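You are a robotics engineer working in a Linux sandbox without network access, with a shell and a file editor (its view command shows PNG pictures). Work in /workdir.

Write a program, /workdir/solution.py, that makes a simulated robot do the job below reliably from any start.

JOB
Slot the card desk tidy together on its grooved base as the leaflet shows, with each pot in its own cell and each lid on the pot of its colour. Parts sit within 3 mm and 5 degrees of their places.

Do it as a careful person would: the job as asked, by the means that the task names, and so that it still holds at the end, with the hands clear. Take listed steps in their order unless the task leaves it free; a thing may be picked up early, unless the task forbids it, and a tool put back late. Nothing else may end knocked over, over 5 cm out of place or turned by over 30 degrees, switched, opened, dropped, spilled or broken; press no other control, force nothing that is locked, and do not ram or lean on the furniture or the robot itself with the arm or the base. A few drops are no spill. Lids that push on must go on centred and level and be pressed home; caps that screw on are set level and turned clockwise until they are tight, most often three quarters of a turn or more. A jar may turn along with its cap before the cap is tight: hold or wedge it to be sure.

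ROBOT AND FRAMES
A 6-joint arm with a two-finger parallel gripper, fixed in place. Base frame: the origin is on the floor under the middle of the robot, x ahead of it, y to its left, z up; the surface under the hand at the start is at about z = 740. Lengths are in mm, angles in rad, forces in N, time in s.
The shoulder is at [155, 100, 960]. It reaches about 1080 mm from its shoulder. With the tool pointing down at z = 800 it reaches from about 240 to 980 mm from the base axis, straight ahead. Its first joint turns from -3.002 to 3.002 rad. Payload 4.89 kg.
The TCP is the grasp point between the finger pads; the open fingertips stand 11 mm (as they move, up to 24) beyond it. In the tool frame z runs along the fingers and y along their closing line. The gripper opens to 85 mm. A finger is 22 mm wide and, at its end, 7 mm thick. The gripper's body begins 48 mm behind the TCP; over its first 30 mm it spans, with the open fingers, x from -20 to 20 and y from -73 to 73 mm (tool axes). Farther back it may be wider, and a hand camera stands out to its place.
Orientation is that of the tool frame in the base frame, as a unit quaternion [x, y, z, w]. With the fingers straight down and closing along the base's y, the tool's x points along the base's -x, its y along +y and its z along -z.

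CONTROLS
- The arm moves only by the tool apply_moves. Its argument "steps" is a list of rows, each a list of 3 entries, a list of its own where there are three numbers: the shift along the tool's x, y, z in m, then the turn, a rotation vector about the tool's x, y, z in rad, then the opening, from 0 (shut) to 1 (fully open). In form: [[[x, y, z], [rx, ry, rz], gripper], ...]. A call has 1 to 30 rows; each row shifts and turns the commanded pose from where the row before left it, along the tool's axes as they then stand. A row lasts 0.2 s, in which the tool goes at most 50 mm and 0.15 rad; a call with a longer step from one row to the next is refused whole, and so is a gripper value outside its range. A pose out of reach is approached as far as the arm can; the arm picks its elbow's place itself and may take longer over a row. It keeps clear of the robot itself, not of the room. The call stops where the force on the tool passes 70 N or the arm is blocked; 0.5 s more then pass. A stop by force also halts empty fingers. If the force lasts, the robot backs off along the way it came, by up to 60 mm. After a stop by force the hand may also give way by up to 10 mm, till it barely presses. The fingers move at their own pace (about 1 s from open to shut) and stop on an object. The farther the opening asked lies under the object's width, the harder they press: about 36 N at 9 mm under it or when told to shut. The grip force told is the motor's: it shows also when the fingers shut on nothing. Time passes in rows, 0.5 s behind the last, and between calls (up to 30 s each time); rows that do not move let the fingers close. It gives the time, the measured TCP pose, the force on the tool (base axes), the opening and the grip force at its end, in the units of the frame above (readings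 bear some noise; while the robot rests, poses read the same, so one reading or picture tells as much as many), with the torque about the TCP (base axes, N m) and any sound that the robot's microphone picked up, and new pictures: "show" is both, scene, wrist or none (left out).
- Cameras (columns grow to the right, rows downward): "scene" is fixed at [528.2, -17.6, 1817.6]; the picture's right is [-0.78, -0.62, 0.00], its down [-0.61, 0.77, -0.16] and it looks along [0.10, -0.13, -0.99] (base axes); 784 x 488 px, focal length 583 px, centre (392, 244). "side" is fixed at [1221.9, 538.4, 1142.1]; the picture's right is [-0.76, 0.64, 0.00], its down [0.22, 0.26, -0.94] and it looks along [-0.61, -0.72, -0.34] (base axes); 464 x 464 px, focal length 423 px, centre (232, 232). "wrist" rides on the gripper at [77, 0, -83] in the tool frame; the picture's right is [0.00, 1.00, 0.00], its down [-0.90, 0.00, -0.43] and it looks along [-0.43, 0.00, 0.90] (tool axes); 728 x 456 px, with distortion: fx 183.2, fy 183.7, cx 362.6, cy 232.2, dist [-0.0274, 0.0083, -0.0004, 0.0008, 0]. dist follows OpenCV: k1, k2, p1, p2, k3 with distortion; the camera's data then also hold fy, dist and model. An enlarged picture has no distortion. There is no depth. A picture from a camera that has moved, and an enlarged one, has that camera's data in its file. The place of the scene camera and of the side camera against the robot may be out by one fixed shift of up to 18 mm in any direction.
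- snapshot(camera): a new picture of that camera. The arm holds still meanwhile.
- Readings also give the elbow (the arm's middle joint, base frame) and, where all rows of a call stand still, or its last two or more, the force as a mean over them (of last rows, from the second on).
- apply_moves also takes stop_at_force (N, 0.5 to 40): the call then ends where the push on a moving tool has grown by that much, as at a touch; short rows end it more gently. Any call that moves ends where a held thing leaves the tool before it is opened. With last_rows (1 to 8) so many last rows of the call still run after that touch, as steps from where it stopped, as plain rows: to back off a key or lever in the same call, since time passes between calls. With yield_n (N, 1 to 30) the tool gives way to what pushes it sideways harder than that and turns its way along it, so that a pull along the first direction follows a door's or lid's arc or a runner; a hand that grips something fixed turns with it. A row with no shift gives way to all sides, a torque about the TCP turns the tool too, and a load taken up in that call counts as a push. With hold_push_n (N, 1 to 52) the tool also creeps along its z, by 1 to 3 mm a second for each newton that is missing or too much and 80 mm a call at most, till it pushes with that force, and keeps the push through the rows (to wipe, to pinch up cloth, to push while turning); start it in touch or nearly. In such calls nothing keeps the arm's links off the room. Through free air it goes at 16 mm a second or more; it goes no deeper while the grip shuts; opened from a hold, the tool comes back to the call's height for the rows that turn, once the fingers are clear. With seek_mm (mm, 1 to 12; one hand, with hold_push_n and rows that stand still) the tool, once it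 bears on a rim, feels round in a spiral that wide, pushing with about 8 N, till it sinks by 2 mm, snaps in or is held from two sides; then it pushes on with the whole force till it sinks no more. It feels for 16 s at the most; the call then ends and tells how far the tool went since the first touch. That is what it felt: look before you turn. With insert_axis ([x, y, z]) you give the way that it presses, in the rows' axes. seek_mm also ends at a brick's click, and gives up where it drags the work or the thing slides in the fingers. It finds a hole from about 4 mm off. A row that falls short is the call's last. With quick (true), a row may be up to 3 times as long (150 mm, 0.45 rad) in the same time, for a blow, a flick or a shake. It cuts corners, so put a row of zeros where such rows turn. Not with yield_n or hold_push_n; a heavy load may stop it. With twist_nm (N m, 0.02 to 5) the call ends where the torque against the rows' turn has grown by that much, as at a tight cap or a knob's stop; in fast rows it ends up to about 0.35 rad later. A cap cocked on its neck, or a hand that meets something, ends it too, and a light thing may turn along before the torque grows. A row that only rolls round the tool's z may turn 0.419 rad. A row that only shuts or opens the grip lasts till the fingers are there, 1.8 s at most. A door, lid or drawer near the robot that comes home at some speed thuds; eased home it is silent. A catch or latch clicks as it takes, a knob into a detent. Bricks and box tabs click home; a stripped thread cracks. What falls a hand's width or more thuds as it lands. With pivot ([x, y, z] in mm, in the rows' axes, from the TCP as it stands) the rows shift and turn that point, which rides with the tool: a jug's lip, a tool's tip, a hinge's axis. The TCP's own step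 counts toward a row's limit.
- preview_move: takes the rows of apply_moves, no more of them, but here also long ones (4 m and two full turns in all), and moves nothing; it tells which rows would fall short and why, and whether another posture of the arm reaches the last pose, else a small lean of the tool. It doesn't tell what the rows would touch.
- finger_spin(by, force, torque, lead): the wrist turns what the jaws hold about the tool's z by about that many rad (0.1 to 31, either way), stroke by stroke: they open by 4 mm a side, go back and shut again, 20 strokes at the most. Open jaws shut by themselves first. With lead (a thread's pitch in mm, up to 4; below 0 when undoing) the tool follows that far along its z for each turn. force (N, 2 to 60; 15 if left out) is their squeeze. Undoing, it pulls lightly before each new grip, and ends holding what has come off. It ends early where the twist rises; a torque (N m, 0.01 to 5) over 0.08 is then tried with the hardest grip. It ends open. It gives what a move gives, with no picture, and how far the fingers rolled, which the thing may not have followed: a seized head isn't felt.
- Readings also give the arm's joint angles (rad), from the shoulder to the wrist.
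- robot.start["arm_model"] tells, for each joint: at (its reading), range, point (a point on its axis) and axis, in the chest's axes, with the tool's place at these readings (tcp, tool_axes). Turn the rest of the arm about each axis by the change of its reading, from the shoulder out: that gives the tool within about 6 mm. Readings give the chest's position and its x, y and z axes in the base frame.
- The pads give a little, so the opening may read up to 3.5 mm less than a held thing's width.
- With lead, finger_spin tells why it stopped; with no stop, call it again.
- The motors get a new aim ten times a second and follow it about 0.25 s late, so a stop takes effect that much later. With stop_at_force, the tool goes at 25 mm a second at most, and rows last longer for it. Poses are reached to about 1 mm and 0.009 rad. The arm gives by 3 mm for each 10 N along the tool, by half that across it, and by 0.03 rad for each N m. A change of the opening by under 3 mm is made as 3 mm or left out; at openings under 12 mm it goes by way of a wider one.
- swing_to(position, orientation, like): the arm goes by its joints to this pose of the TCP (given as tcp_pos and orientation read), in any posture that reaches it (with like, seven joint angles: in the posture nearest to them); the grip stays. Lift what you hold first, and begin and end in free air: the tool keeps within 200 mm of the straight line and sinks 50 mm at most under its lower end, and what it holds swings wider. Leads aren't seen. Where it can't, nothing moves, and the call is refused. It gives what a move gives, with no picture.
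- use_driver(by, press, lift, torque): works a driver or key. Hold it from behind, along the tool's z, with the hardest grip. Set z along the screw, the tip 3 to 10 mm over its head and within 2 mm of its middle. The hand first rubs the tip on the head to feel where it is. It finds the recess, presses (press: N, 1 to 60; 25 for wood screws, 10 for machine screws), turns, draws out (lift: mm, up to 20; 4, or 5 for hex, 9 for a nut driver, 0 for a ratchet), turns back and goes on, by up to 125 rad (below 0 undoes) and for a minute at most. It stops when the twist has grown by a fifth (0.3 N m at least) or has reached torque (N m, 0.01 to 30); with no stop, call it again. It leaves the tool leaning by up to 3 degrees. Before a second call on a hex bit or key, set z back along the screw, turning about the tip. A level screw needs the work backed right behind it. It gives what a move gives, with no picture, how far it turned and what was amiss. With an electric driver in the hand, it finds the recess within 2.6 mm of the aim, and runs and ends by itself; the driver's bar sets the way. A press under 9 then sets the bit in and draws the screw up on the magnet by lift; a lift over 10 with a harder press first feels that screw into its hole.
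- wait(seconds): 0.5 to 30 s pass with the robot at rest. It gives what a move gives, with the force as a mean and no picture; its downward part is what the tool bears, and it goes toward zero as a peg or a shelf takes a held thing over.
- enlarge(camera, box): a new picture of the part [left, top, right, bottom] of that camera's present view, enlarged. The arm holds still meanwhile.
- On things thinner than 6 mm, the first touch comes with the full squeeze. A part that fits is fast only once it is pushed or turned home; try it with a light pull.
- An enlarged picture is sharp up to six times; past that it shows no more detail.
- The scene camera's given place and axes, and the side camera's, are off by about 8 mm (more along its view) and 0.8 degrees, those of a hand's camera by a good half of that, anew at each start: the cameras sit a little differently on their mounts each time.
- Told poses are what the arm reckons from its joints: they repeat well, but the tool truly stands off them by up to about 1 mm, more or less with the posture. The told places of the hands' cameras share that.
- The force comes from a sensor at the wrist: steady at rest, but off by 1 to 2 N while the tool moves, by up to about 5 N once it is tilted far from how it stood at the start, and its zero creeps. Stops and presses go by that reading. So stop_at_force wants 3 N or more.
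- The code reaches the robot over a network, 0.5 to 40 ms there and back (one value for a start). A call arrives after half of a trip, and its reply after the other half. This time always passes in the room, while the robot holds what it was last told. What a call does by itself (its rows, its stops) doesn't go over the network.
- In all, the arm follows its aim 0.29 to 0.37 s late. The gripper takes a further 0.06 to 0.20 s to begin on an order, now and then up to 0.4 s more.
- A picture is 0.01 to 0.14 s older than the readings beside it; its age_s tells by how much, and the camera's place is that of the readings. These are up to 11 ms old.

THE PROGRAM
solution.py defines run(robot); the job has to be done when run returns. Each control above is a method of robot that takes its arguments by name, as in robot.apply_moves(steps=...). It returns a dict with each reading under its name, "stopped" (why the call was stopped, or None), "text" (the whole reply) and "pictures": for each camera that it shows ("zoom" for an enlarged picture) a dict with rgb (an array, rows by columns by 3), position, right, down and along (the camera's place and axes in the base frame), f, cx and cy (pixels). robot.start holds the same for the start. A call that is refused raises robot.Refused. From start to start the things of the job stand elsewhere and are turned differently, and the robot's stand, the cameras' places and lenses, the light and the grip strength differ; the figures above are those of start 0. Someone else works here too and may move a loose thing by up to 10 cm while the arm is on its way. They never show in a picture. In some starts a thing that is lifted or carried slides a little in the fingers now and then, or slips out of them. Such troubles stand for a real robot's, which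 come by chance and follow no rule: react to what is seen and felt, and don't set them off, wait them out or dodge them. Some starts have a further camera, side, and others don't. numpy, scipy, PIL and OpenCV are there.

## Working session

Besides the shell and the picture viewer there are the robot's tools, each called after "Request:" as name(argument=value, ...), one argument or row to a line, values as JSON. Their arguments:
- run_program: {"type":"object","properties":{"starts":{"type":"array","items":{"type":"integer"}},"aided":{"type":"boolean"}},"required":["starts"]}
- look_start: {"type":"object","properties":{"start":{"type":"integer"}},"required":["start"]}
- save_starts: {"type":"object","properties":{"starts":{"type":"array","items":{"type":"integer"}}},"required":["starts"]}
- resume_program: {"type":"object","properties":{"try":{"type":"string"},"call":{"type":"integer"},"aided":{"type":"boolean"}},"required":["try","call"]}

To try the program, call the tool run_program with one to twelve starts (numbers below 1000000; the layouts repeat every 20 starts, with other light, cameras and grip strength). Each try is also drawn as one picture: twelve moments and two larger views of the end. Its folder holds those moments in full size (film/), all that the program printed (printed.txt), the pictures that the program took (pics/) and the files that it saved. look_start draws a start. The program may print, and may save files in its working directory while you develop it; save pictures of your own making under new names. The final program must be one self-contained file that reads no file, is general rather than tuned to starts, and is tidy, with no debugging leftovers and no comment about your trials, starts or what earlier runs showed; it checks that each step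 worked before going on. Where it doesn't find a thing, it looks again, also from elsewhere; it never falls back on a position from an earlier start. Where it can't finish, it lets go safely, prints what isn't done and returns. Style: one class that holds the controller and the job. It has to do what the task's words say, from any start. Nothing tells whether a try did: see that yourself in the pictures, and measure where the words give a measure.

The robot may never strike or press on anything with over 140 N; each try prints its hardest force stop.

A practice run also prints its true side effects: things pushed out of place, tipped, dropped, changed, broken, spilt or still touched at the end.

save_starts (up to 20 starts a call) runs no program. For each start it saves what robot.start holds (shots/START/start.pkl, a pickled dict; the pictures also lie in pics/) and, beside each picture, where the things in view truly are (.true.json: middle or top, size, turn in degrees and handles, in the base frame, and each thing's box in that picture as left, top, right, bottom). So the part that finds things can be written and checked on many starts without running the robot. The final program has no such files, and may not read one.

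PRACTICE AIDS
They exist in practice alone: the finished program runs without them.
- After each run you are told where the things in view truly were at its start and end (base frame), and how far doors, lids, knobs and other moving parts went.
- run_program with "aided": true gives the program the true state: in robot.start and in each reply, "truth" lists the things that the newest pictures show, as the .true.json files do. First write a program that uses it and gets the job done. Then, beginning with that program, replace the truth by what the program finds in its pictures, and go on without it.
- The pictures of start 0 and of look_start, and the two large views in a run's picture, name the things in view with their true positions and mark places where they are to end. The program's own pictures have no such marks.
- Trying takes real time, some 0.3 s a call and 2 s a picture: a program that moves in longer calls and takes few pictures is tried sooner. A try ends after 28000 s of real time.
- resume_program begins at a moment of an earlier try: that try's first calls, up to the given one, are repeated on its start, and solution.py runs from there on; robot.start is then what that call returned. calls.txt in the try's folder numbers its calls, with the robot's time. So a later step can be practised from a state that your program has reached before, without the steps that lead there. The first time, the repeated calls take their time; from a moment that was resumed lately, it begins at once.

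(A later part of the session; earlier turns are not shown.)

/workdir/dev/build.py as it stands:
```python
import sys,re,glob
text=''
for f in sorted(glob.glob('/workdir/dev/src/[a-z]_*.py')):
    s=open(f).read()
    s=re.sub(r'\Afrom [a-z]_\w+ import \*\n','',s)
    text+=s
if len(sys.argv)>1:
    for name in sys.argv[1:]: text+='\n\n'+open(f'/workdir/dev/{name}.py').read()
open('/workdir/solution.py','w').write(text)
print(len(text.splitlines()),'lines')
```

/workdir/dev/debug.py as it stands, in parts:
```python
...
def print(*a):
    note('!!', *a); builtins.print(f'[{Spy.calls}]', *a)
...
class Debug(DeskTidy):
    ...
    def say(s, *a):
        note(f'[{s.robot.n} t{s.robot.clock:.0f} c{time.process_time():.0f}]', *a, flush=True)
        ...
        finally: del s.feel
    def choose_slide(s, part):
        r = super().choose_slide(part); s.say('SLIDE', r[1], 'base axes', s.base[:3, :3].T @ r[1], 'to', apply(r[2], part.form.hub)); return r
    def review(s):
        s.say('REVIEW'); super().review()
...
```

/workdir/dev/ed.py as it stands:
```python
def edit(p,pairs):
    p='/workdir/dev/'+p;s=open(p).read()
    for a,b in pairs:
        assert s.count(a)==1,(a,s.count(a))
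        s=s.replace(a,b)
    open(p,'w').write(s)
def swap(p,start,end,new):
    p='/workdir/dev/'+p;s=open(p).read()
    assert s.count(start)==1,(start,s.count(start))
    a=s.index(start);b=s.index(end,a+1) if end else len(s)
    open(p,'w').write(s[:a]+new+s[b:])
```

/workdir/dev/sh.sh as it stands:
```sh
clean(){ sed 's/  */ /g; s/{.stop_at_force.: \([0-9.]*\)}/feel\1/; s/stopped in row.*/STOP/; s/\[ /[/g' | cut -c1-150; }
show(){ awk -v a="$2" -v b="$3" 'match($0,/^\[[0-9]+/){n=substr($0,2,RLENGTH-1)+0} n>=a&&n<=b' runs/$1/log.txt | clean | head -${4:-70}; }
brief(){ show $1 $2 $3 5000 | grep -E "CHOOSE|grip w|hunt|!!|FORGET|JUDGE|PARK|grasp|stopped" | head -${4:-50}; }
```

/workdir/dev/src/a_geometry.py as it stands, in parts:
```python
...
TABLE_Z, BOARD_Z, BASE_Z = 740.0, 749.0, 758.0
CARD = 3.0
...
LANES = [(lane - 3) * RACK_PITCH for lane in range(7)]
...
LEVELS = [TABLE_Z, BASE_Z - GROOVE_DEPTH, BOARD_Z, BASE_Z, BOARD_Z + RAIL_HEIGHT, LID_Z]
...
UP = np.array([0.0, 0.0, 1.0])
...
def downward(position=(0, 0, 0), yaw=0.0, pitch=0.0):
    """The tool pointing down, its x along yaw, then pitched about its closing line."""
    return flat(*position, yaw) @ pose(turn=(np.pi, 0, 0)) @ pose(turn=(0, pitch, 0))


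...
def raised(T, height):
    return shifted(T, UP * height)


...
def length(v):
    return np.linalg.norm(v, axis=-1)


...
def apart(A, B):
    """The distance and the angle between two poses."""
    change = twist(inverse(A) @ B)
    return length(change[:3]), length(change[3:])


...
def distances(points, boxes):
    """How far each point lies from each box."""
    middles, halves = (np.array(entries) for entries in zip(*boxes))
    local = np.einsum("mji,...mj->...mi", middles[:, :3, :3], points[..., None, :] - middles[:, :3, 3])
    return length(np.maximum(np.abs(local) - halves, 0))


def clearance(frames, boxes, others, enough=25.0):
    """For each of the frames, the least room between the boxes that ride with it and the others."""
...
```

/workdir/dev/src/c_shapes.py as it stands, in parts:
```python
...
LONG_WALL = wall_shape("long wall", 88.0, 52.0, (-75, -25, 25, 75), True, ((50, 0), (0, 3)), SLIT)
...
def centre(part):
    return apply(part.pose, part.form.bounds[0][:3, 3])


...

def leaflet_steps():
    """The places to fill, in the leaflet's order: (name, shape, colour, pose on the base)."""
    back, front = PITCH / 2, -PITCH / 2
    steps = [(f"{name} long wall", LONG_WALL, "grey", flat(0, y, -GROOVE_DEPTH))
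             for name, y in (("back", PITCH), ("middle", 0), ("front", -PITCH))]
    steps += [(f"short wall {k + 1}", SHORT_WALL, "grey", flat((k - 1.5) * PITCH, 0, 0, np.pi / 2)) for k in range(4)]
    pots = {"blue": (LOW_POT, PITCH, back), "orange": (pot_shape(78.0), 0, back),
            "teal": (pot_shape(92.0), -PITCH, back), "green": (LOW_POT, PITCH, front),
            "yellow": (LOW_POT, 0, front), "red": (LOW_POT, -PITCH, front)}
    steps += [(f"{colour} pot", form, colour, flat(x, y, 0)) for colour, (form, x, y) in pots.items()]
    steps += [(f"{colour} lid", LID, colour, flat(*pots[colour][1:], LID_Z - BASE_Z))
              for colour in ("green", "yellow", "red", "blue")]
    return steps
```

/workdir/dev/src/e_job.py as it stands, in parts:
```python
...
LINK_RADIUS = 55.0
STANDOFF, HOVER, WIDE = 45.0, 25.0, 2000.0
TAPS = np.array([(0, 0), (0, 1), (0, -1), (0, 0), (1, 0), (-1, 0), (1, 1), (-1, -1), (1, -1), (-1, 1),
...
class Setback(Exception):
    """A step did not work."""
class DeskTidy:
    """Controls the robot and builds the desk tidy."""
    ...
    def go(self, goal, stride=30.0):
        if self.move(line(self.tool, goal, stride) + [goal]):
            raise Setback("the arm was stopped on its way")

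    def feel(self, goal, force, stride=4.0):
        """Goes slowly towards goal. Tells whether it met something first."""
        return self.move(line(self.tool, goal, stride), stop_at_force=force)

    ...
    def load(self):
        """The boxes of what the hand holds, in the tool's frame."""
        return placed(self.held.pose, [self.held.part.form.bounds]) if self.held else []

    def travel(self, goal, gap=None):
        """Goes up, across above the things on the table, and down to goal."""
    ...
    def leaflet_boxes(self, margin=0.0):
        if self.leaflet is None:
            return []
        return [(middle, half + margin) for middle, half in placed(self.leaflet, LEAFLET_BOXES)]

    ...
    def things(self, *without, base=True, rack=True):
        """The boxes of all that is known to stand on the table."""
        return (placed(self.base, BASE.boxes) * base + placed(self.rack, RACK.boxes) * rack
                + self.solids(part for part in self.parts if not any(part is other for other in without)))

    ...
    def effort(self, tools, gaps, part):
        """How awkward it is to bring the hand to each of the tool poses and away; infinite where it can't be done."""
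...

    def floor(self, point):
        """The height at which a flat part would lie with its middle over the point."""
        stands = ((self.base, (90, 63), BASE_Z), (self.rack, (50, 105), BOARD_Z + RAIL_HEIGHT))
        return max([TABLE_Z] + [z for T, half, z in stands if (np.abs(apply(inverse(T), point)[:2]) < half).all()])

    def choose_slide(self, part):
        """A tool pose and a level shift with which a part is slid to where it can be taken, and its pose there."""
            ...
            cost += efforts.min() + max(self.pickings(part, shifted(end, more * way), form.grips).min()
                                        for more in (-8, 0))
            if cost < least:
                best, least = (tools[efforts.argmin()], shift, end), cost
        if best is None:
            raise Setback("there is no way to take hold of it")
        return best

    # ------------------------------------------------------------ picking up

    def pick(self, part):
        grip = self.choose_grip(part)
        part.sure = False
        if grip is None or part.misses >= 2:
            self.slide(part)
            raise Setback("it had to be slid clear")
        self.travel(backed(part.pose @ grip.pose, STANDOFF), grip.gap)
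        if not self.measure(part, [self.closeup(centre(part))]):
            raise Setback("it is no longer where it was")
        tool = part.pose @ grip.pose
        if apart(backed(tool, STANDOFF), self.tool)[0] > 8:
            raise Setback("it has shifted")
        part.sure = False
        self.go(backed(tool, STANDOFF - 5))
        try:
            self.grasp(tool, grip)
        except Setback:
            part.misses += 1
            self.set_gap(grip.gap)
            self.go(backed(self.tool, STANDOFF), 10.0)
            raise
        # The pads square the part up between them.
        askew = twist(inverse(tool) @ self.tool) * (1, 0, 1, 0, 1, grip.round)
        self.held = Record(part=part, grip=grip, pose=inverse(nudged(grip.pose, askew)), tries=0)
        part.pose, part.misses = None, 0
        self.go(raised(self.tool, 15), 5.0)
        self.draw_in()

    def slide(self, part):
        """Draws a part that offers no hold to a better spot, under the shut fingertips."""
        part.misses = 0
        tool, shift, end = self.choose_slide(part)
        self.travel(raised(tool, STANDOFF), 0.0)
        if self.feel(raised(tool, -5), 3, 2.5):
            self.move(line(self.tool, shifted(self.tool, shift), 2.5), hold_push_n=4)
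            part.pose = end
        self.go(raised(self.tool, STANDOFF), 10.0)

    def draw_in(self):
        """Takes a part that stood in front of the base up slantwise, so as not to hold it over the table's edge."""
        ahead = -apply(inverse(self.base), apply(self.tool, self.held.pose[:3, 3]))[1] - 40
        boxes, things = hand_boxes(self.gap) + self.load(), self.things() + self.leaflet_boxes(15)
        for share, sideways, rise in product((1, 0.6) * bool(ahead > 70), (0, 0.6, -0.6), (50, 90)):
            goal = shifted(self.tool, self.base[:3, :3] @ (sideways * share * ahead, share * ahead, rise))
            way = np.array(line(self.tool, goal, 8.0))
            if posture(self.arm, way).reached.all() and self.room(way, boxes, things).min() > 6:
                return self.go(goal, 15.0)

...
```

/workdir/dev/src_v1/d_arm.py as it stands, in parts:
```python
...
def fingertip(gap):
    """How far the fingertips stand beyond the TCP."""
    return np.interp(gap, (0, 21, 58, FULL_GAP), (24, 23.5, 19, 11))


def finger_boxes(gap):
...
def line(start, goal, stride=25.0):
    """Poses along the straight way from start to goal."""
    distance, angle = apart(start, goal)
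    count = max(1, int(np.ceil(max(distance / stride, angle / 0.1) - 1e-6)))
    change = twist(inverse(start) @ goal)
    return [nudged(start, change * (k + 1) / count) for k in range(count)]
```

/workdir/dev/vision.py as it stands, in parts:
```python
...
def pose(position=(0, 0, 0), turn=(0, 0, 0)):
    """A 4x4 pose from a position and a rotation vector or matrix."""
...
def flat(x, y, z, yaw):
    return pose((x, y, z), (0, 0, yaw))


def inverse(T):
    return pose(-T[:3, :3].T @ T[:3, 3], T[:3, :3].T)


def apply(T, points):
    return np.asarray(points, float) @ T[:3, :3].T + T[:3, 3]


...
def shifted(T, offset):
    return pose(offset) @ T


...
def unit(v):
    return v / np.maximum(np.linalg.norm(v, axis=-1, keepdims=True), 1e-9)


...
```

```bash
cd /workdir; cat dev/ed.py; cat > /tmp/p1.py <<'EOF'
import sys; sys.path.insert(0, '/workdir/dev')
from ed import *
swap('src/e_job.py', '    def floor(self, point):', '    # ------------------------------------------------------------ picking up', '''    def lowered(self, tools, part):
        """Poses of the shut hand, each just above the lowest surface where the fingers have room."""
        levels = np.array(sorted(LEVELS))
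        tools = np.array([[raised(T, z + 1.5 + fingertip(0) - T[2, 3]) for z in levels] for T in tools])
        free = clearance(tools.reshape(-1, 4, 4), finger_boxes(0), self.things(part)).reshape(-1, len(levels)) > 1
        lowest = np.where(free.any(1), free.argmax(1), -1)
        return tools[np.arange(len(tools)), lowest], levels[lowest]

    def crowding(self, part, where):
        """How badly a lying part would be hemmed in, or near the table's front edge, at a pose."""
        points = apply(where, part.form.hull) * (1, 1, 0) + UP * (TABLE_Z + CARD)
        points = np.concatenate([points + t * (points.mean(0) - points) for t in (0, 0.5)])
        room = distances(points, self.things(part) + self.leaflet_boxes(15)).min(1)
        ahead = -apply(inverse(self.base), points)[:, 1].min()
        return np.maximum(30 - room, 0).mean() + max(ahead - 140, 0) / 3

    def choose_push(self, part):
        """Where to set the shut hand beside a lying part, and the shift that pushes the part to more open ground."""
        (middle, half), options = part.form.bounds, []
        frame, bottom = part.pose @ middle, apply(part.pose, part.form.hull)[:, 2].min()
        loose = self.things(part, base=False, rack=False) + self.leaflet_boxes(15)
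        for (point, inward, central), slant, distance in product(sides(frame, half), (0, -0.5, 0.5), (45, 75, 110)):
            shift = apply(flat(0, 0, 0, slant), inward) * distance
            way = np.array([pushed(frame, half, point, t * shift) for t in np.linspace(0, 1, 6)])
            room = clearance(way, [(np.eye(4), half)], loose)
            cost = self.crowding(part, way[-1] @ inverse(middle)) + distance / 20 + 3 * abs(slant)
            if room.min() > min(room[0], 3) - 1 and apart(way[0], way[-1])[1] < 0.9:
                options.append((cost + self.rng.uniform(0, 0.3 * self.setbacks), point, inward, shift, central))
        best, least = None, np.inf
        for (cost, point, inward, shift, central), quarter in product(sorted(options, key=lambda o: o[0]), range(4)):
            if cost >= least:
                break
            tool = downward(point - PUSH_RUN * inward, np.arctan2(inward[1], inward[0]) + quarter * np.pi / 2)
            tools, floors = self.lowered(line(tool, shifted(tool, shift), 12) + [tool], part)
            # Pushed off a prop at its middle, the part would drop away under the fingers.
            if (floors[-1] > (bottom + 2 if central else point[2]) or np.diff(np.roll(floors, 1)).max() > 0):
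                continue
            cost += self.effort(tools, 0.0, part).max() / 2
            if cost < least:
                best, least = (tools[-1], shift + 8 * inward), cost
        if best is None:
            raise Setback("there is no way to take hold of it")
        return best

''')
swap('src/e_job.py', '    def slide(self, part):', '    def draw_in(self):', '''    def push_clear(self, part):
        """Pushes a part that offers no hold to a better spot, with the shut fingertips close to the ground."""
        part.misses = 0
        tool, shift = self.choose_push(part)
        self.travel(raised(tool, STANDOFF), 0.0)
        self.feel(raised(tool, 5), 3, 5.0)
        steps = int(length(shift) / 10)
        for _ in range(steps):
            self.feel(raised(self.tool, TABLE_Z - 4 + fingertip(0) - self.tool[2, 3]), 3, 1.5)
            if self.feel(shifted(self.tool, shift / steps), 4):
                break
        self.go(raised(shifted(self.tool, -3 * unit(shift)), 1))
        self.go(raised(self.tool, STANDOFF), 10.0)
        part.pose = shifted(part.pose, shift / 2)

''')
edit('src/e_job.py', [('''        if grip is None or part.misses >= 2:
            self.slide(part)
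            raise Setback("it had to be slid clear")
''', '''        if part.form.kind != "pot" and (grip is None or part.misses >= 2):
            with suppress(Setback):
                self.push_clear(part)
                grip = None
        if grip is None:
            raise Setback("it offers no hold where it lay")
'''), ('STANDOFF, HOVER, WIDE = 45.0, 25.0, 2000.0', 'STANDOFF, HOVER, PUSH_RUN, WIDE = 45.0, 25.0, 17.0, 2000.0')])
edit('src/c_shapes.py', [('''def leaflet_steps():''', '''def sides(frame, half):
    """Where a lying box can be pushed: a point on a side, the level way into it, and whether that is its middle."""
    level = np.argsort(np.abs(frame[2, :3]))[:2]
    for (i, j), side, offset in product(permutations(level), (-1, 1), (0, -0.5, 0.5)):
        point = frame[:3, 3] + side * half[i] * frame[:3, i] + offset * half[j] * frame[:3, j]
        yield point, unit(-side * frame[:3, i] * (1, 1, 0)), offset == 0


def pushed(frame, half, point, shift):
    """The pose of a lying box after a point of it has been pushed along; it turns about its centre of friction."""
    lever = (point - frame[:3, 3]) * (1, 1, 0)
    angle = np.cross(lever, shift)[2] / (half @ half / 3 + lever @ lever)
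    return pose(point + shift, UP * angle) @ pose(-point) @ frame


def leaflet_steps():''')])
edit('debug.py', [('''    def choose_slide(s, part):
        r = super().choose_slide(part); s.say('SLIDE', r[1], 'base axes', s.base[:3, :3].T @ r[1], 'to', apply(r[2], part.form.hub)); return r
''', '''    def choose_push(s, part):
        r = super().choose_push(part); s.say('PUSH from (part axes)', apply(inverse(part.pose @ part.form.bounds[0]), r[0][:3, 3] - UP * 24), 'z', r[0][2, 3] - 25.5, 'shift in base axes', s.base[:3, :3].T @ r[1]); return r
''')])
EOF
python3 /tmp/p1.py; grep -n "COMPASS\|sides" dev/src/*.py | cut -c1-140
```

```text
def edit(p,pairs):
    p='/workdir/dev/'+p;s=open(p).read()
    for a,b in pairs:
        assert s.count(a)==1,(a,s.count(a))
        s=s.replace(a,b)
    open(p,'w').write(s)
def swap(p,start,end,new):
    p='/workdir/dev/'+p;s=open(p).read()
    assert s.count(start)==1,(start,s.count(start))
    a=s.index(start);b=s.index(end,a+1) if end else len(s)
    open(p,'w').write(s[:a]+new+s[b:])
dev/src/a_geometry.py:113:    """A box from its three spans; a single number stands for a span to both sides."""
dev/src/c_shapes.py:74:def shape(kind, model, marks, hull, sides, grips, rests, seat, play, coloured=None):
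dev/src/c_shapes.py:77:    marks are edges that stand out from above, sides is the order of its symmetry, and play is how far off
dev/src/c_shapes.py:85:    turns = [flat(0, 0, 0, 2 * np.pi * k / sides) for k in range(sides)]
dev/src/c_shapes.py:146:    """An open square pot, pinched by one of its sides."""
dev/src/c_shapes.py:167:def turned_edges(profile, sides=16):
dev/src/c_shapes.py:171:    step = 2 * np.pi / sides
dev/src/c_shapes.py:177:             for point, below, above in zip(profile[1:], normals, normals[1:]) for k in range(sides)]
dev/src/c_shapes.py:180:                    for k in range(sides)]
dev/src/c_shapes.py:234:def sides(frame, half):
dev/src/d_pictures.py:70:COMPASS = np.array([np.cos(np.arange(24) * np.pi / 12), np.sin(np.arange(24) * np.pi / 12)])
dev/src/d_pictures.py:172:    wanted = (outline @ COMPASS).max(0) + 0.5
dev/src/d_pictures.py:182:        misfit = np.clip((wanted - (project(view, middles[:, None] + spokes) @ COMPASS).max(1)) * scale, -6, 6)
dev/src/d_pictures.py:183:        pixels += 2 * (misfit / scale) @ COMPASS.T / COMPASS.shape[1]
dev/src/d_pictures.py:312:    misfit = (outline @ COMPASS).max(0) + 0.5 - (project(view, hull) @ COMPASS).max(0)
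dev/src/e_job.py:333:        """Looks for a part round a spot, from as many sides as it takes."""
dev/src/e_job.py:457:        for (point, inward, central), slant, distance in product(sides(frame, half), (0, -0.5, 0.5), (45, 75, 110)):
dev/src/e_job.py:741:        """Looks over the tidy from all sides. A part that has left its place is to be seated again."""
```

```bash
cd /workdir; sed -i 's/^def sides(frame, half):/def push_points(frame, half):/' dev/src/c_shapes.py
python3 - <<'EOF'
import sys; sys.path.insert(0, '/workdir/dev')
from ed import *
edit('src/e_job.py', [('''        for (point, inward, central), slant, distance in product(sides(frame, half), (0, -0.5, 0.5), (45, 75, 110)):
''', '''        for (point, inward, central), slant, distance in product(push_points(frame, half), (0, -0.5, 0.5), PUSHES):
'''), ('STANDOFF, HOVER, PUSH_RUN, WIDE = 45.0, 25.0, 17.0, 2000.0\n', 'STANDOFF, HOVER, WIDE = 45.0, 25.0, 2000.0\nPUSH_RUN, PUSHES = 17.0, (45, 75, 110)\n')])
EOF
cat > dev/t_push.py <<'EOF'
import sys, pickle, time, os
sys.path.insert(0, '/workdir/dev/src'); os.chdir('/tmp')
from e_job import *
np.set_printoptions(precision=1, suppress=True)
for start, name in ((0, 'back long wall'), (3, 'short wall 1')):
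    s = DeskTidy(Record(start=pickle.load(open(f'/workdir/shots/{start}/start.pkl', 'rb'))))
    d = pickle.load(open(f'/workdir/runs/027_start{start}/log.pkl', 'rb'))
    s.base, s.rack, s.leaflet = d['base'], d['rack'], d['leaflet']
    for part, y in zip(sorted(s.parts[:7], key=lambda wall: wall.form is LONG_WALL), LANES):
        part.pose, part.sure = s.rack @ flat(0, y, 0), True
    for part in s.parts:
        if part.name == name: break
        part.pose, part.seated = s.base @ part.place, True
    part.pose = [e for e in d['log'] if e['caller'] == 'search'][-1]['pose']
    print(name, centre(part), part.pose[2, :3], 'base axes', apply(inverse(s.base), centre(part)), 'rack axes', apply(inverse(s.rack), centre(part)), 'crowd', s.crowding(part, part.pose))
    t = time.time(); tool, shift = s.choose_push(part)
    F = part.pose @ part.form.bounds[0]
    print(' from', apply(inverse(F), tool[:3, 3] - 24 * UP), 'z', tool[2, 3] - 25.5, 'shift part axes', F[:3, :3].T @ shift, 'base axes', s.base[:3, :3].T @ shift, round(time.time() - t, 1), 's')
EOF
python3 dev/t_push.py
```

```text
back long wall [ 860.1 -179.9  752.6] [ 0.   0.9 -0.4] base axes [ 6.1 88.8 -5.4] rack axes [239.8  92.2   3.6] crowd 14.60664974237589
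 from [ 44.  -10.8 -39.7] z 758.0 shift part axes [-21.6  19.9  43.1] base axes [21.3 47.6  0. ] 0.8 s
short wall 1 [706.9 124.4 747.6] [ 0.  -1.  -0.2] base axes [-209.7 -137.3  -10.3] rack axes [  30.  -134.    -1.4] crowd 21.266260619258073
 from [80.   6.   1.5] z 740.0 shift part axes [-83.  -0.  -0.] base axes [83.  -0.1  0. ] 0.7 s
```

```bash
cd /workdir; echo 0 > dev/case.txt; python3 dev/build.py debug resume exp5
```

```text
1899 lines
```

Request:
resume_program(
  try="027_start0",
  call=43,
  aided=true,
)

```text
start 0: the program ran to its end; ended at 517 s after 167 calls; force stops 0; side effects: tidy teal is still touched; picture: runs/030_start0/film.png
truly, at the start (base frame, mm): grooved base middle [794.0, -120.0, 749.0], turned -128.0 degrees; long card wall middle [989.0, 32.0, 775.0], turned -135.0 degrees; long card wall middle [1013.0, 8.0, 775.0], turned -135.0 degrees; long card wall middle [1037.0, -16.0, 775.0], turned -135.0 degrees; short card wall middle [893.0, 128.0, 770.0], turned -135.0 degrees; short card wall middle [917.0, 104.0, 770.0], turned -135.0 degrees; short card wall middle [941.0, 80.0, 770.0], turned -135.0 degrees; short card wall middle [965.0, 56.0, 770.0], turned -135.0 degrees; teal card pot middle [765.0, -357.0, 790.0], turned -61.0 degrees; orange card pot middle [533.0, -127.0, 779.0], turned -12.0 degrees; blue card pot middle [610.0, -299.0, 778.0], turned -134.0 degrees; blue card lid middle [734.0, -515.0, 753.0], turned 92.0 degrees; red card pot middle [396.0, -479.0, 769.0], turned -3.0 degrees; red card lid middle [347.0, -370.0, 753.0], turned 134.0 degrees; yellow card pot middle [650.0, -61.0, 769.0], turned -167.0 degrees; yellow card lid middle [469.0, -239.0, 757.0], turned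 -17.0 degrees
truly, at the end (base frame, mm): grooved base middle [794.0, -120.0, 749.0], turned -128.0 degrees; long card wall middle [850.0, -219.0, 741.0], turned -129.0 degrees; long card wall middle [1013.0, 8.0, 775.0], turned -135.0 degrees; long card wall middle [1037.0, -16.0, 775.0], turned -135.0 degrees; short card wall middle [893.0, 128.0, 770.0], turned -135.0 degrees; short card wall middle [917.0, 104.0, 770.0], turned -135.0 degrees; short card wall middle [941.0, 80.0, 770.0], turned -135.0 degrees; short card wall middle [965.0, 56.0, 770.0], turned -135.0 degrees; teal card pot middle [764.0, -356.0, 790.0], turned -60.0 degrees; orange card pot middle [533.0, -127.0, 779.0], turned -12.0 degrees; blue card pot middle [610.0, -299.0, 778.0], turned -134.0 degrees; blue card lid middle [734.0, -515.0, 753.0], turned 92.0 degrees; red card pot middle [396.0, -479.0, 769.0], turned -3.0 degrees; red card lid middle [347.0, -370.0, 753.0], turned 134.0 degrees; yellow card pot middle [650.0, -61.0, 769.0], turned -167.0 degrees; yellow card lid middle [469.0, -239.0, 757.0], turned -17.0 degrees
[27] it offers no hold where it lay
[54] it offers no hold where it lay
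[78] something is in the way
[95] something is in the way
[110] something is in the way
[126] something is in the way
[150] something is in the way
[167] something is in the way
```

```bash
cd /workdir; . dev/sh.sh; show 030_start0 0 999 2000 | grep -E "CHOOSE|PUSH|grip w|!!|FORGET|JUDGE|PARK|grasp|stopped" | sed 's/STOP.*//' | head -50; echo 3 > dev/case.txt
```

```text
[11 t93 c15] CHOOSE back long wall at [859.92 -179.8 752.77] up [0. 0.91 -0.42] yaw 52
[11 t93 c18] PUSH from (part axes) [43.98 -11. -39.65] z 758.0 shift in base axes [21.23 47.64 0. ]
[16 t124 c18] stopped 
[18 t126 c18] stopped 
[20 t129 c18] stopped 
[22 t132 c18] stopped 
[24 t136 c18] stopped 
!! it offers no hold where it lay
[30 t144 c19] FORGET back long wall [872.16 -202.83 752.77] 
[39 t158 c32] CHOOSE back long wall at [867.87 -187.24 741.75] up [0. 1. 0.02] yaw 52
[39 t158 c34] PUSH from (part axes) [105. -0.2 -13. ] z 740.0 shift in base axes [47.48 21.6 0. ]
[43 t186 c34] stopped 
[45 t188 c34] stopped 
[47 t191 c34] stopped 
[49 t194 c34] stopped 
[51 t196 c34] stopped 
!! it offers no hold where it lay
[67 t219 c35] FORGET back long wall [861.75 -212.59 741.75] 
[76 t234 c50] CHOOSE back long wall at [849.75 -220.14 741.87] up [0. 1. -0.01] yaw 51
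[76 t234 c53] grip w 52.0 [-86.76 22.88 26. ] z [0.64 -0.77 0. ] x [0.77 0.64 -0. ] tilt 40
[78 t258 c53] stopped 
!! something is in the way
[81 t262 c54] FORGET back long wall [849.75 -220.14 741.87] 
[92 t278 c68] CHOOSE back long wall at [849.64 -220.07 742.06] up [0. 1. -0.] yaw 51
[92 t278 c71] grip w 52.0 [-86.76 22.88 26. ] z [0.64 -0.77 0. ] x [0.77 0.64 -0. ] tilt 40
[95 t308 c72] stopped 
!! something is in the way
[98 t312 c72] FORGET back long wall [849.64 -220.07 742.06] 
[108 t332 c86] CHOOSE back long wall at [849.73 -220.06 741.95] up [0. 1. -0.01] yaw 51
[108 t332 c90] grip w 52.0 [-86.76 22.88 26. ] z [0.64 -0.77 -0. ] x [-0.77 -0.64 -0. ] tilt 40
[110 t358 c90] stopped 
!! something is in the way
[113 t362 c91] FORGET back long wall [849.73 -220.06 741.95] 
[124 t379 c105] CHOOSE back long wall at [849.54 -220.15 741.8 ] up [0. 1. 0.] yaw 51
[124 t379 c109] grip w 52.0 [-86.76 22.88 26. ] z [0.64 -0.77 0. ] x [0.77 0.64 -0. ] tilt 40
[126 t403 c109] stopped 
!! something is in the way
[139 t421 c111] FORGET back long wall [849.54 -220.15 741.8 ] 
[148 t436 c125] CHOOSE back long wall at [849.58 -220.15 742.13] up [-0. 1. 0.] yaw 51
[148 t436 c129] grip w 52.0 [-82.84 23.29 26. ] z [0.5 -0.87 0. ] x [0.87 0.5 -0. ] tilt 30
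[150 t461 c129] stopped 
!! something is in the way
[153 t465 c130] FORGET back long wall [849.58 -220.15 742.13] 
[165 t488 c145] CHOOSE back long wall at [849.63 -220.13 741.86] up [-0. 1. -0.01] yaw 51
[165 t488 c149] grip w 52.0 [-82.84 23.29 26. ] z [0.5 -0.87 -0. ] x [-0.87 -0.5 -0. ] tilt 30
[167 t517 c149] stopped 
!! something is in the way
```

Request:
resume_program(
  try="027_start3",
  call=157,
  aided=true,
)

```text
start 3: the program ran to its end; ended at 700 s after 189 calls; force stops 0; side effects: tidy short0 is still touched; picture: runs/031_start3/film.png
truly, at the start (base frame, mm): grooved base middle [643.0, -117.0, 749.0], turned -138.0 degrees; long card wall middle [841.0, 20.0, 775.0], turned -138.0 degrees; long card wall middle [863.0, -5.0, 775.0], turned -138.0 degrees; long card wall middle [886.0, -31.0, 775.0], turned -138.0 degrees; short card wall middle [750.0, 121.0, 770.0], turned -138.0 degrees; short card wall middle [773.0, 96.0, 770.0], turned -138.0 degrees; short card wall middle [795.0, 71.0, 770.0], turned -138.0 degrees; short card wall middle [818.0, 45.0, 770.0], turned -138.0 degrees; teal card pot middle [373.0, -325.0, 795.0], turned -19.0 degrees; orange card pot middle [708.0, -276.0, 779.0], turned -50.0 degrees; blue card pot middle [469.0, -299.0, 778.0], turned -134.0 degrees; blue card lid middle [480.0, -193.0, 762.0], turned 88.0 degrees; red card pot middle [346.0, -470.0, 775.0], turned 154.0 degrees; red card lid middle [576.0, 11.0, 753.0], turned 141.0 degrees; yellow card pot middle [588.0, -531.0, 769.0], turned -88.0 degrees; yellow card lid middle [342.0, -218.0, 754.0], turned -88.0 degrees
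truly, at the end (base frame, mm): grooved base middle [642.0, -117.0, 749.0], turned -138.0 degrees; long card wall middle [676.0, -154.0, 774.0], turned 42.0 degrees; long card wall middle [643.0, -117.0, 774.0], turned -138.0 degrees; long card wall middle [609.0, -80.0, 774.0], turned -138.0 degrees; short card wall middle [757.0, 80.0, 848.0], turned 136.0 degrees; short card wall middle [795.0, 62.0, 770.0], turned -150.0 degrees; short card wall middle [812.0, 33.0, 770.0], turned -150.0 degrees; short card wall middle [829.0, 3.0, 770.0], turned -150.0 degrees; teal card pot middle [373.0, -325.0, 795.0], turned -19.0 degrees; orange card pot middle [708.0, -276.0, 779.0], turned -50.0 degrees; blue card pot middle [469.0, -299.0, 778.0], turned -134.0 degrees; blue card lid middle [480.0, -193.0, 762.0], turned 88.0 degrees; red card pot middle [346.0, -470.0, 775.0], turned 154.0 degrees; red card lid middle [541.0, -19.0, 753.0], turned 132.0 degrees; yellow card pot middle [588.0, -531.0, 769.0], turned -88.0 degrees; yellow card lid middle [342.0, -218.0, 754.0], turned -88.0 degrees
[20] it offers no hold where it lay
[39] it offers no hold where it lay
[89] it offers no hold where it lay
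[111] it slipped out of the fingers
[144] it offers no hold where it lay
[175] the base or the rack is not seen where it was
[182] the base or the rack is not seen where it was
[189] the base or the rack is not seen where it was
```

```bash
cd /workdir; . dev/sh.sh; show 031_start3 0 999 2000 | grep -E "CHOOSE|PUSH|grip w|!!|FORGET|JUDGE|PARK|grasp" | head -50
```

```text
[11 t291 c15] CHOOSE short wall 1 at [705.82 121.69 747.55] up [0. -0.97 -0.25] yaw 42
[11 t291 c16] PUSH from (part axes) [80. 5.88 1.5 ] z 740.0 shift in base axes [83. 0.14 0. ]
!! it offers no hold where it lay
[23 t330 c17] FORGET short wall 1 [674.94 93.97 747.55] 
[32 t346 c31] CHOOSE short wall 1 at [694.63 112.31 747.6 ] up [0. -0.97 -0.25] yaw 42
[32 t346 c32] PUSH from (part axes) [79.99 6.06 1.53] z 740.0 shift in base axes [118. -0.25 0. ]
!! it offers no hold where it lay
[50 t391 c34] JUDGE back long wall True [-0.32 -0.03 0.26 0.12 -0. -0.07] base [642.11 -117.63 -138.22]
[50 t391 c35] JUDGE middle long wall True [-0.48 0.06 0.19 0.07 0.03 0.04] base [642.11 -117.63 -138.22]
[50 t391 c35] JUDGE front long wall True [0.04 0.16 0.29 -0.56 0.03 0.04] base [642.11 -117.63 -138.22]
[52 t396 c36] FORGET short wall 1 [650.57 73.06 747.6 ] 
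[61 t411 c49] CHOOSE short wall 1 at [690.52 108.13 747.11] up [-0. -0.97 -0.24] yaw 42
[61 t411 c51] PUSH from (part axes) [80. 5.39 1.34] z 740.0 shift in base axes [118. -0.21 0. ]
!! it offers no hold where it lay
[89 t469 c51] FORGET short wall 1 [646.46 68.89 747.11] 
[98 t483 c64] CHOOSE short wall 1 at [606.74 35.32 742.48] up [-0. -1. 0.] yaw 42
[98 t483 c70] grip w 42.0 [-38.95 -24.34 21. ] z [0.5 0.87 -0. ] x [0.87 -0.5 -0. ] tilt 30
[107 t516 c70] grasp [0.63 -0.74 2.35 -0.11 0.05 0.18] gap 42.1 19.9 F [-2.9, -3.5, -0.2]
[109 t520 c70] PARK
[111 t527 c71] FORGET short wall 1 [840.81 20.11 921.97] STOP
!! it slipped out of the fingers
[123 t547 c84] CHOOSE short wall 1 at [947.25 10.26 759.08] up [-0.24 0.96 0.14] yaw 8
[123 t547 c87] PUSH from (part axes) [-31.8 1.24 -37.99] z 761.0 shift in base axes [43.52 70.68 0. ]
!! it offers no hold where it lay
[147 t596 c88] FORGET short wall 1 [954.58 -30.58 759.08] 
[161 t622 c101] CHOOSE short wall 1 at [967.19 -38.44 755.27] up [-0.18 0.98 -0.07] yaw 53
[161 t622 c104] grip w 42.0 [-38.95 24.34 21. ] z [0.5 -0.87 0. ] x [0.87 0.5 -0. ] tilt 20
[169 t654 c105] grasp [0.32 -0.18 2.6 0.41 0.12 0.07] gap 42.1 21.5 F [-2.8, -1.6, 1.3]
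[170 t656 c105] PARK
!! the base or the rack is not seen where it was
[179 t677 c107] PARK
!! the base or the rack is not seen where it was
[186 t692 c110] PARK
!! the base or the rack is not seen where it was
```

```bash
cd /workdir; . dev/sh.sh; show 031_start3 11 40 200 | grep -E "stopped|PUSH|!!" | sed 's/stopped stopped in row \([0-9]*\):.*got/stop r\1/' ; grep -E "stopped" runs/031_start3/log.txt | sed 's/stopped in row \([0-9]*\):.*got/r\1/' | clean | sed -n 1,32p; show 031_start3 144 189 300 | grep -E "track|PARK|!!|hold" | head -40
```

```text
[11 t291 c16] PUSH from (part axes) [80. 5.88 1.5 ] z 740.0 shift in base axes [83. 0.14 0. ]
[15 t318 c17] stopped STOP
[17 t321 c17] stopped STOP
[18 t322 c17] stopped STOP
!! it offers no hold where it lay
[32 t346 c32] PUSH from (part axes) [79.99 6.06 1.53] z 740.0 shift in base axes [118. -0.25 0. ]
[36 t371 c32] stopped STOP
[37 t373 c32] stopped STOP
!! it offers no hold where it lay
[15 t318 c17] stopped r7 [765.3 176. 763.9] F [-0.5, 0.0, 0.8] gap 0.0
[17 t321 c17] stopped r3 [757.5 168.5 763.8] F [-0.7, -0.4, 0.4] gap 0.0
[18 t322 c17] stopped r3 [753.9 164.8 764.7] F [-0.5, 0.4, -0.1] gap 0.0
[36 t371 c32] stopped r8 [754.7 165.3 763.9] F [-0.7, 0.1, 0.6] gap 0.0
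[37 t373 c32] stopped r3 [746.7 158.8 763.8] F [-0.7, -0.5, 0.1] gap 0.0
[66 t441 c51] stopped r7 [750.3 161.6 763.7] F [-0.6, 0.4, 1.2] gap 0.0
[68 t443 c51] stopped r3 [742. 154. 763.8] F [0.0, 0.0, 0.0] gap 0.0
[70 t446 c51] stopped r3 [734.1 147.1 763.8] F [0.2, 0.3, 0.3] gap 0.0
[72 t448 c51] stopped r3 [725.7 139.8 763.7] F [0.1, -0.1, 0.2] gap 0.0
[74 t450 c51] stopped r2 [717.7 132.6 763.8] F [0.2, -0.5, 0.6] gap 0.0
[76 t453 c51] stopped r3 [710.2 125.5 763.8] F [-0.1, 1.3, -0.4] gap 0.0
[78 t455 c51] stopped r3 [701.3 118.2 763.8] F [-0.3, 0.0, 0.3] gap 0.0
[80 t457 c51] stopped r3 [693.4 111. 763.9] F [-0.9, 0.0, 0.4] gap 0.0
[82 t460 c51] stopped r3 [686. 103.6 763.7] F [-0.1, -0.3, 0.0] gap 0.0
[84 t462 c51] stopped r3 [677.9 96.6 763.9] F [-0.8, -0.4, 0.7] gap 0.0
[86 t464 c51] stopped r3 [669.3 89.9 763.7] F [-0.5, 0.1, 0.5] gap 0.0
[111 t527 c71] FORGET short wall 1 [840.81 20.11 921.97] STOP
[111 t527 c71] stopped STOP
[127 t573 c87] stopped r11 [910.4 42.8 779.6] F [-1.1, 0.1, 0.3] gap 0.0
[129 t575 c87] stopped r3 [912.3 33.4 779.7] F [-0.2, 0.7, 0.2] gap 0.0
[131 t577 c87] stopped r3 [914.2 22.8 779.6] F [-0.3, 0.6, 1.0] gap 0.0
[133 t580 c87] stopped r3 [916.1 11.8 779.9] F [-0.7, -0.1, 0.7] gap 0.0
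[135 t582 c87] stopped r3 [917.5 1.6 780.1] F [-0.2, 0.7, 0.9] gap 0.0
[137 t584 c87] stopped r3 [919.3 -8.4 779.7] F [-1.1, 0.9, 1.1] gap 0.0
[139 t587 c87] stopped r3 [921.5 -18.7 780. ] F [-0.4, 0.5, 0.1] gap 0.0
[141 t589 c87] stopped r3 [923. -28.7 779.8] F [-0.7, 0.9, 0.2] gap 0.0
[170 t656 c105] PARK
 fit#196 check_hold pic [175] sup 0.88/161 [0.38 0.6 0.31 -0.45 0.53 0.69]
 fit#197 check_hold pic [175] sup 0.85/162 [-0.21 0.51 0.68 -0.4 1.05 0.89]
[175 t671 c107] hold change (tool axes) [0.38 0.6 0.31 -0.45 0.53 0.69]
 fit#198 track pic [175] sup 0.00/0 [0. 0. 0. 0. 0. 0.]
!! the base or the rack is not seen where it was
 fit#199 check_hold pic [176] sup 0.86/157 [-0.09 -0.11 0.17 -0.04 0.1 0.14]
 fit#200 check_hold pic [176] sup 0.84/157 [-0.7 0.05 0.55 0.28 0.63 0.32]
[176 t671 c107] hold change (tool axes) [-0.09 -0.11 0.17 -0.04 0.1 0.14]
 fit#201 track pic [179] sup 0.75/441 [0.68 -0.12 0.04 0. 0. -0.14]
 fit#202 track pic [179] sup 0.76/441 [0.71 -0.15 0.03 0. 0. -0.1 ]
 fit#203 track pic [179] sup 0.79/354 [0.03 0.1 0. 0. 0. -0.02]
[179 t677 c107] PARK
 fit#204 check_hold pic [182] sup 0.90/156 [-0.04 0.12 0.09 0.05 0.06 -0.09]
 fit#205 check_hold pic [182] sup 0.89/156 [-0.29 0.17 0.24 0.13 0.29 -0.07]
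[182 t687 c109] hold change (tool axes) [-0.04 0.12 0.09 0.05 0.06 -0.09]
 fit#206 track pic [182] sup 0.00/0 [0. 0. 0. 0. 0. 0.]
!! the base or the rack is not seen where it was
 fit#207 check_hold pic [183] sup 0.86/156 [-0.12 0.03 -0.02 -0.02 0.03 0.03]
 fit#208 check_hold pic [183] sup 0.85/155 [-0.35 0.07 0.13 0.06 0.23 0.07]
[183 t687 c109] hold change (tool axes) [-0.12 0.03 -0.02 -0.02 0.03 0.03]
 fit#209 track pic [186] sup 0.85/480 [-0.88 -0.64 0.07 0. 0. 0.08]
 fit#210 track pic [186] sup 0.85/473 [-0.9 1.33 0.04 0. 0. 0.11]
 fit#211 track pic [186] sup 0.83/347 [-0.1 0.09 0. 0. -0. -0.06]
[186 t692 c110] PARK
 fit#212 check_hold pic [189] sup 0.84/155 [-0.14 -0.01 -0.02 0.04 -0.11 0.01]
 fit#213 check_hold pic [189] sup 0.84/156 [-0.22 0.1 0.02 0.28 -0.04 0.15]
[189 t700 c111] hold change (tool axes) [-0.14 -0.01 -0.02 0.04 -0.11 0.01]
 fit#214 track pic [189] sup 0.00/0 [0. 0. 0. 0. 0. 0.]
!! the base or the rack is not seen where it was
```

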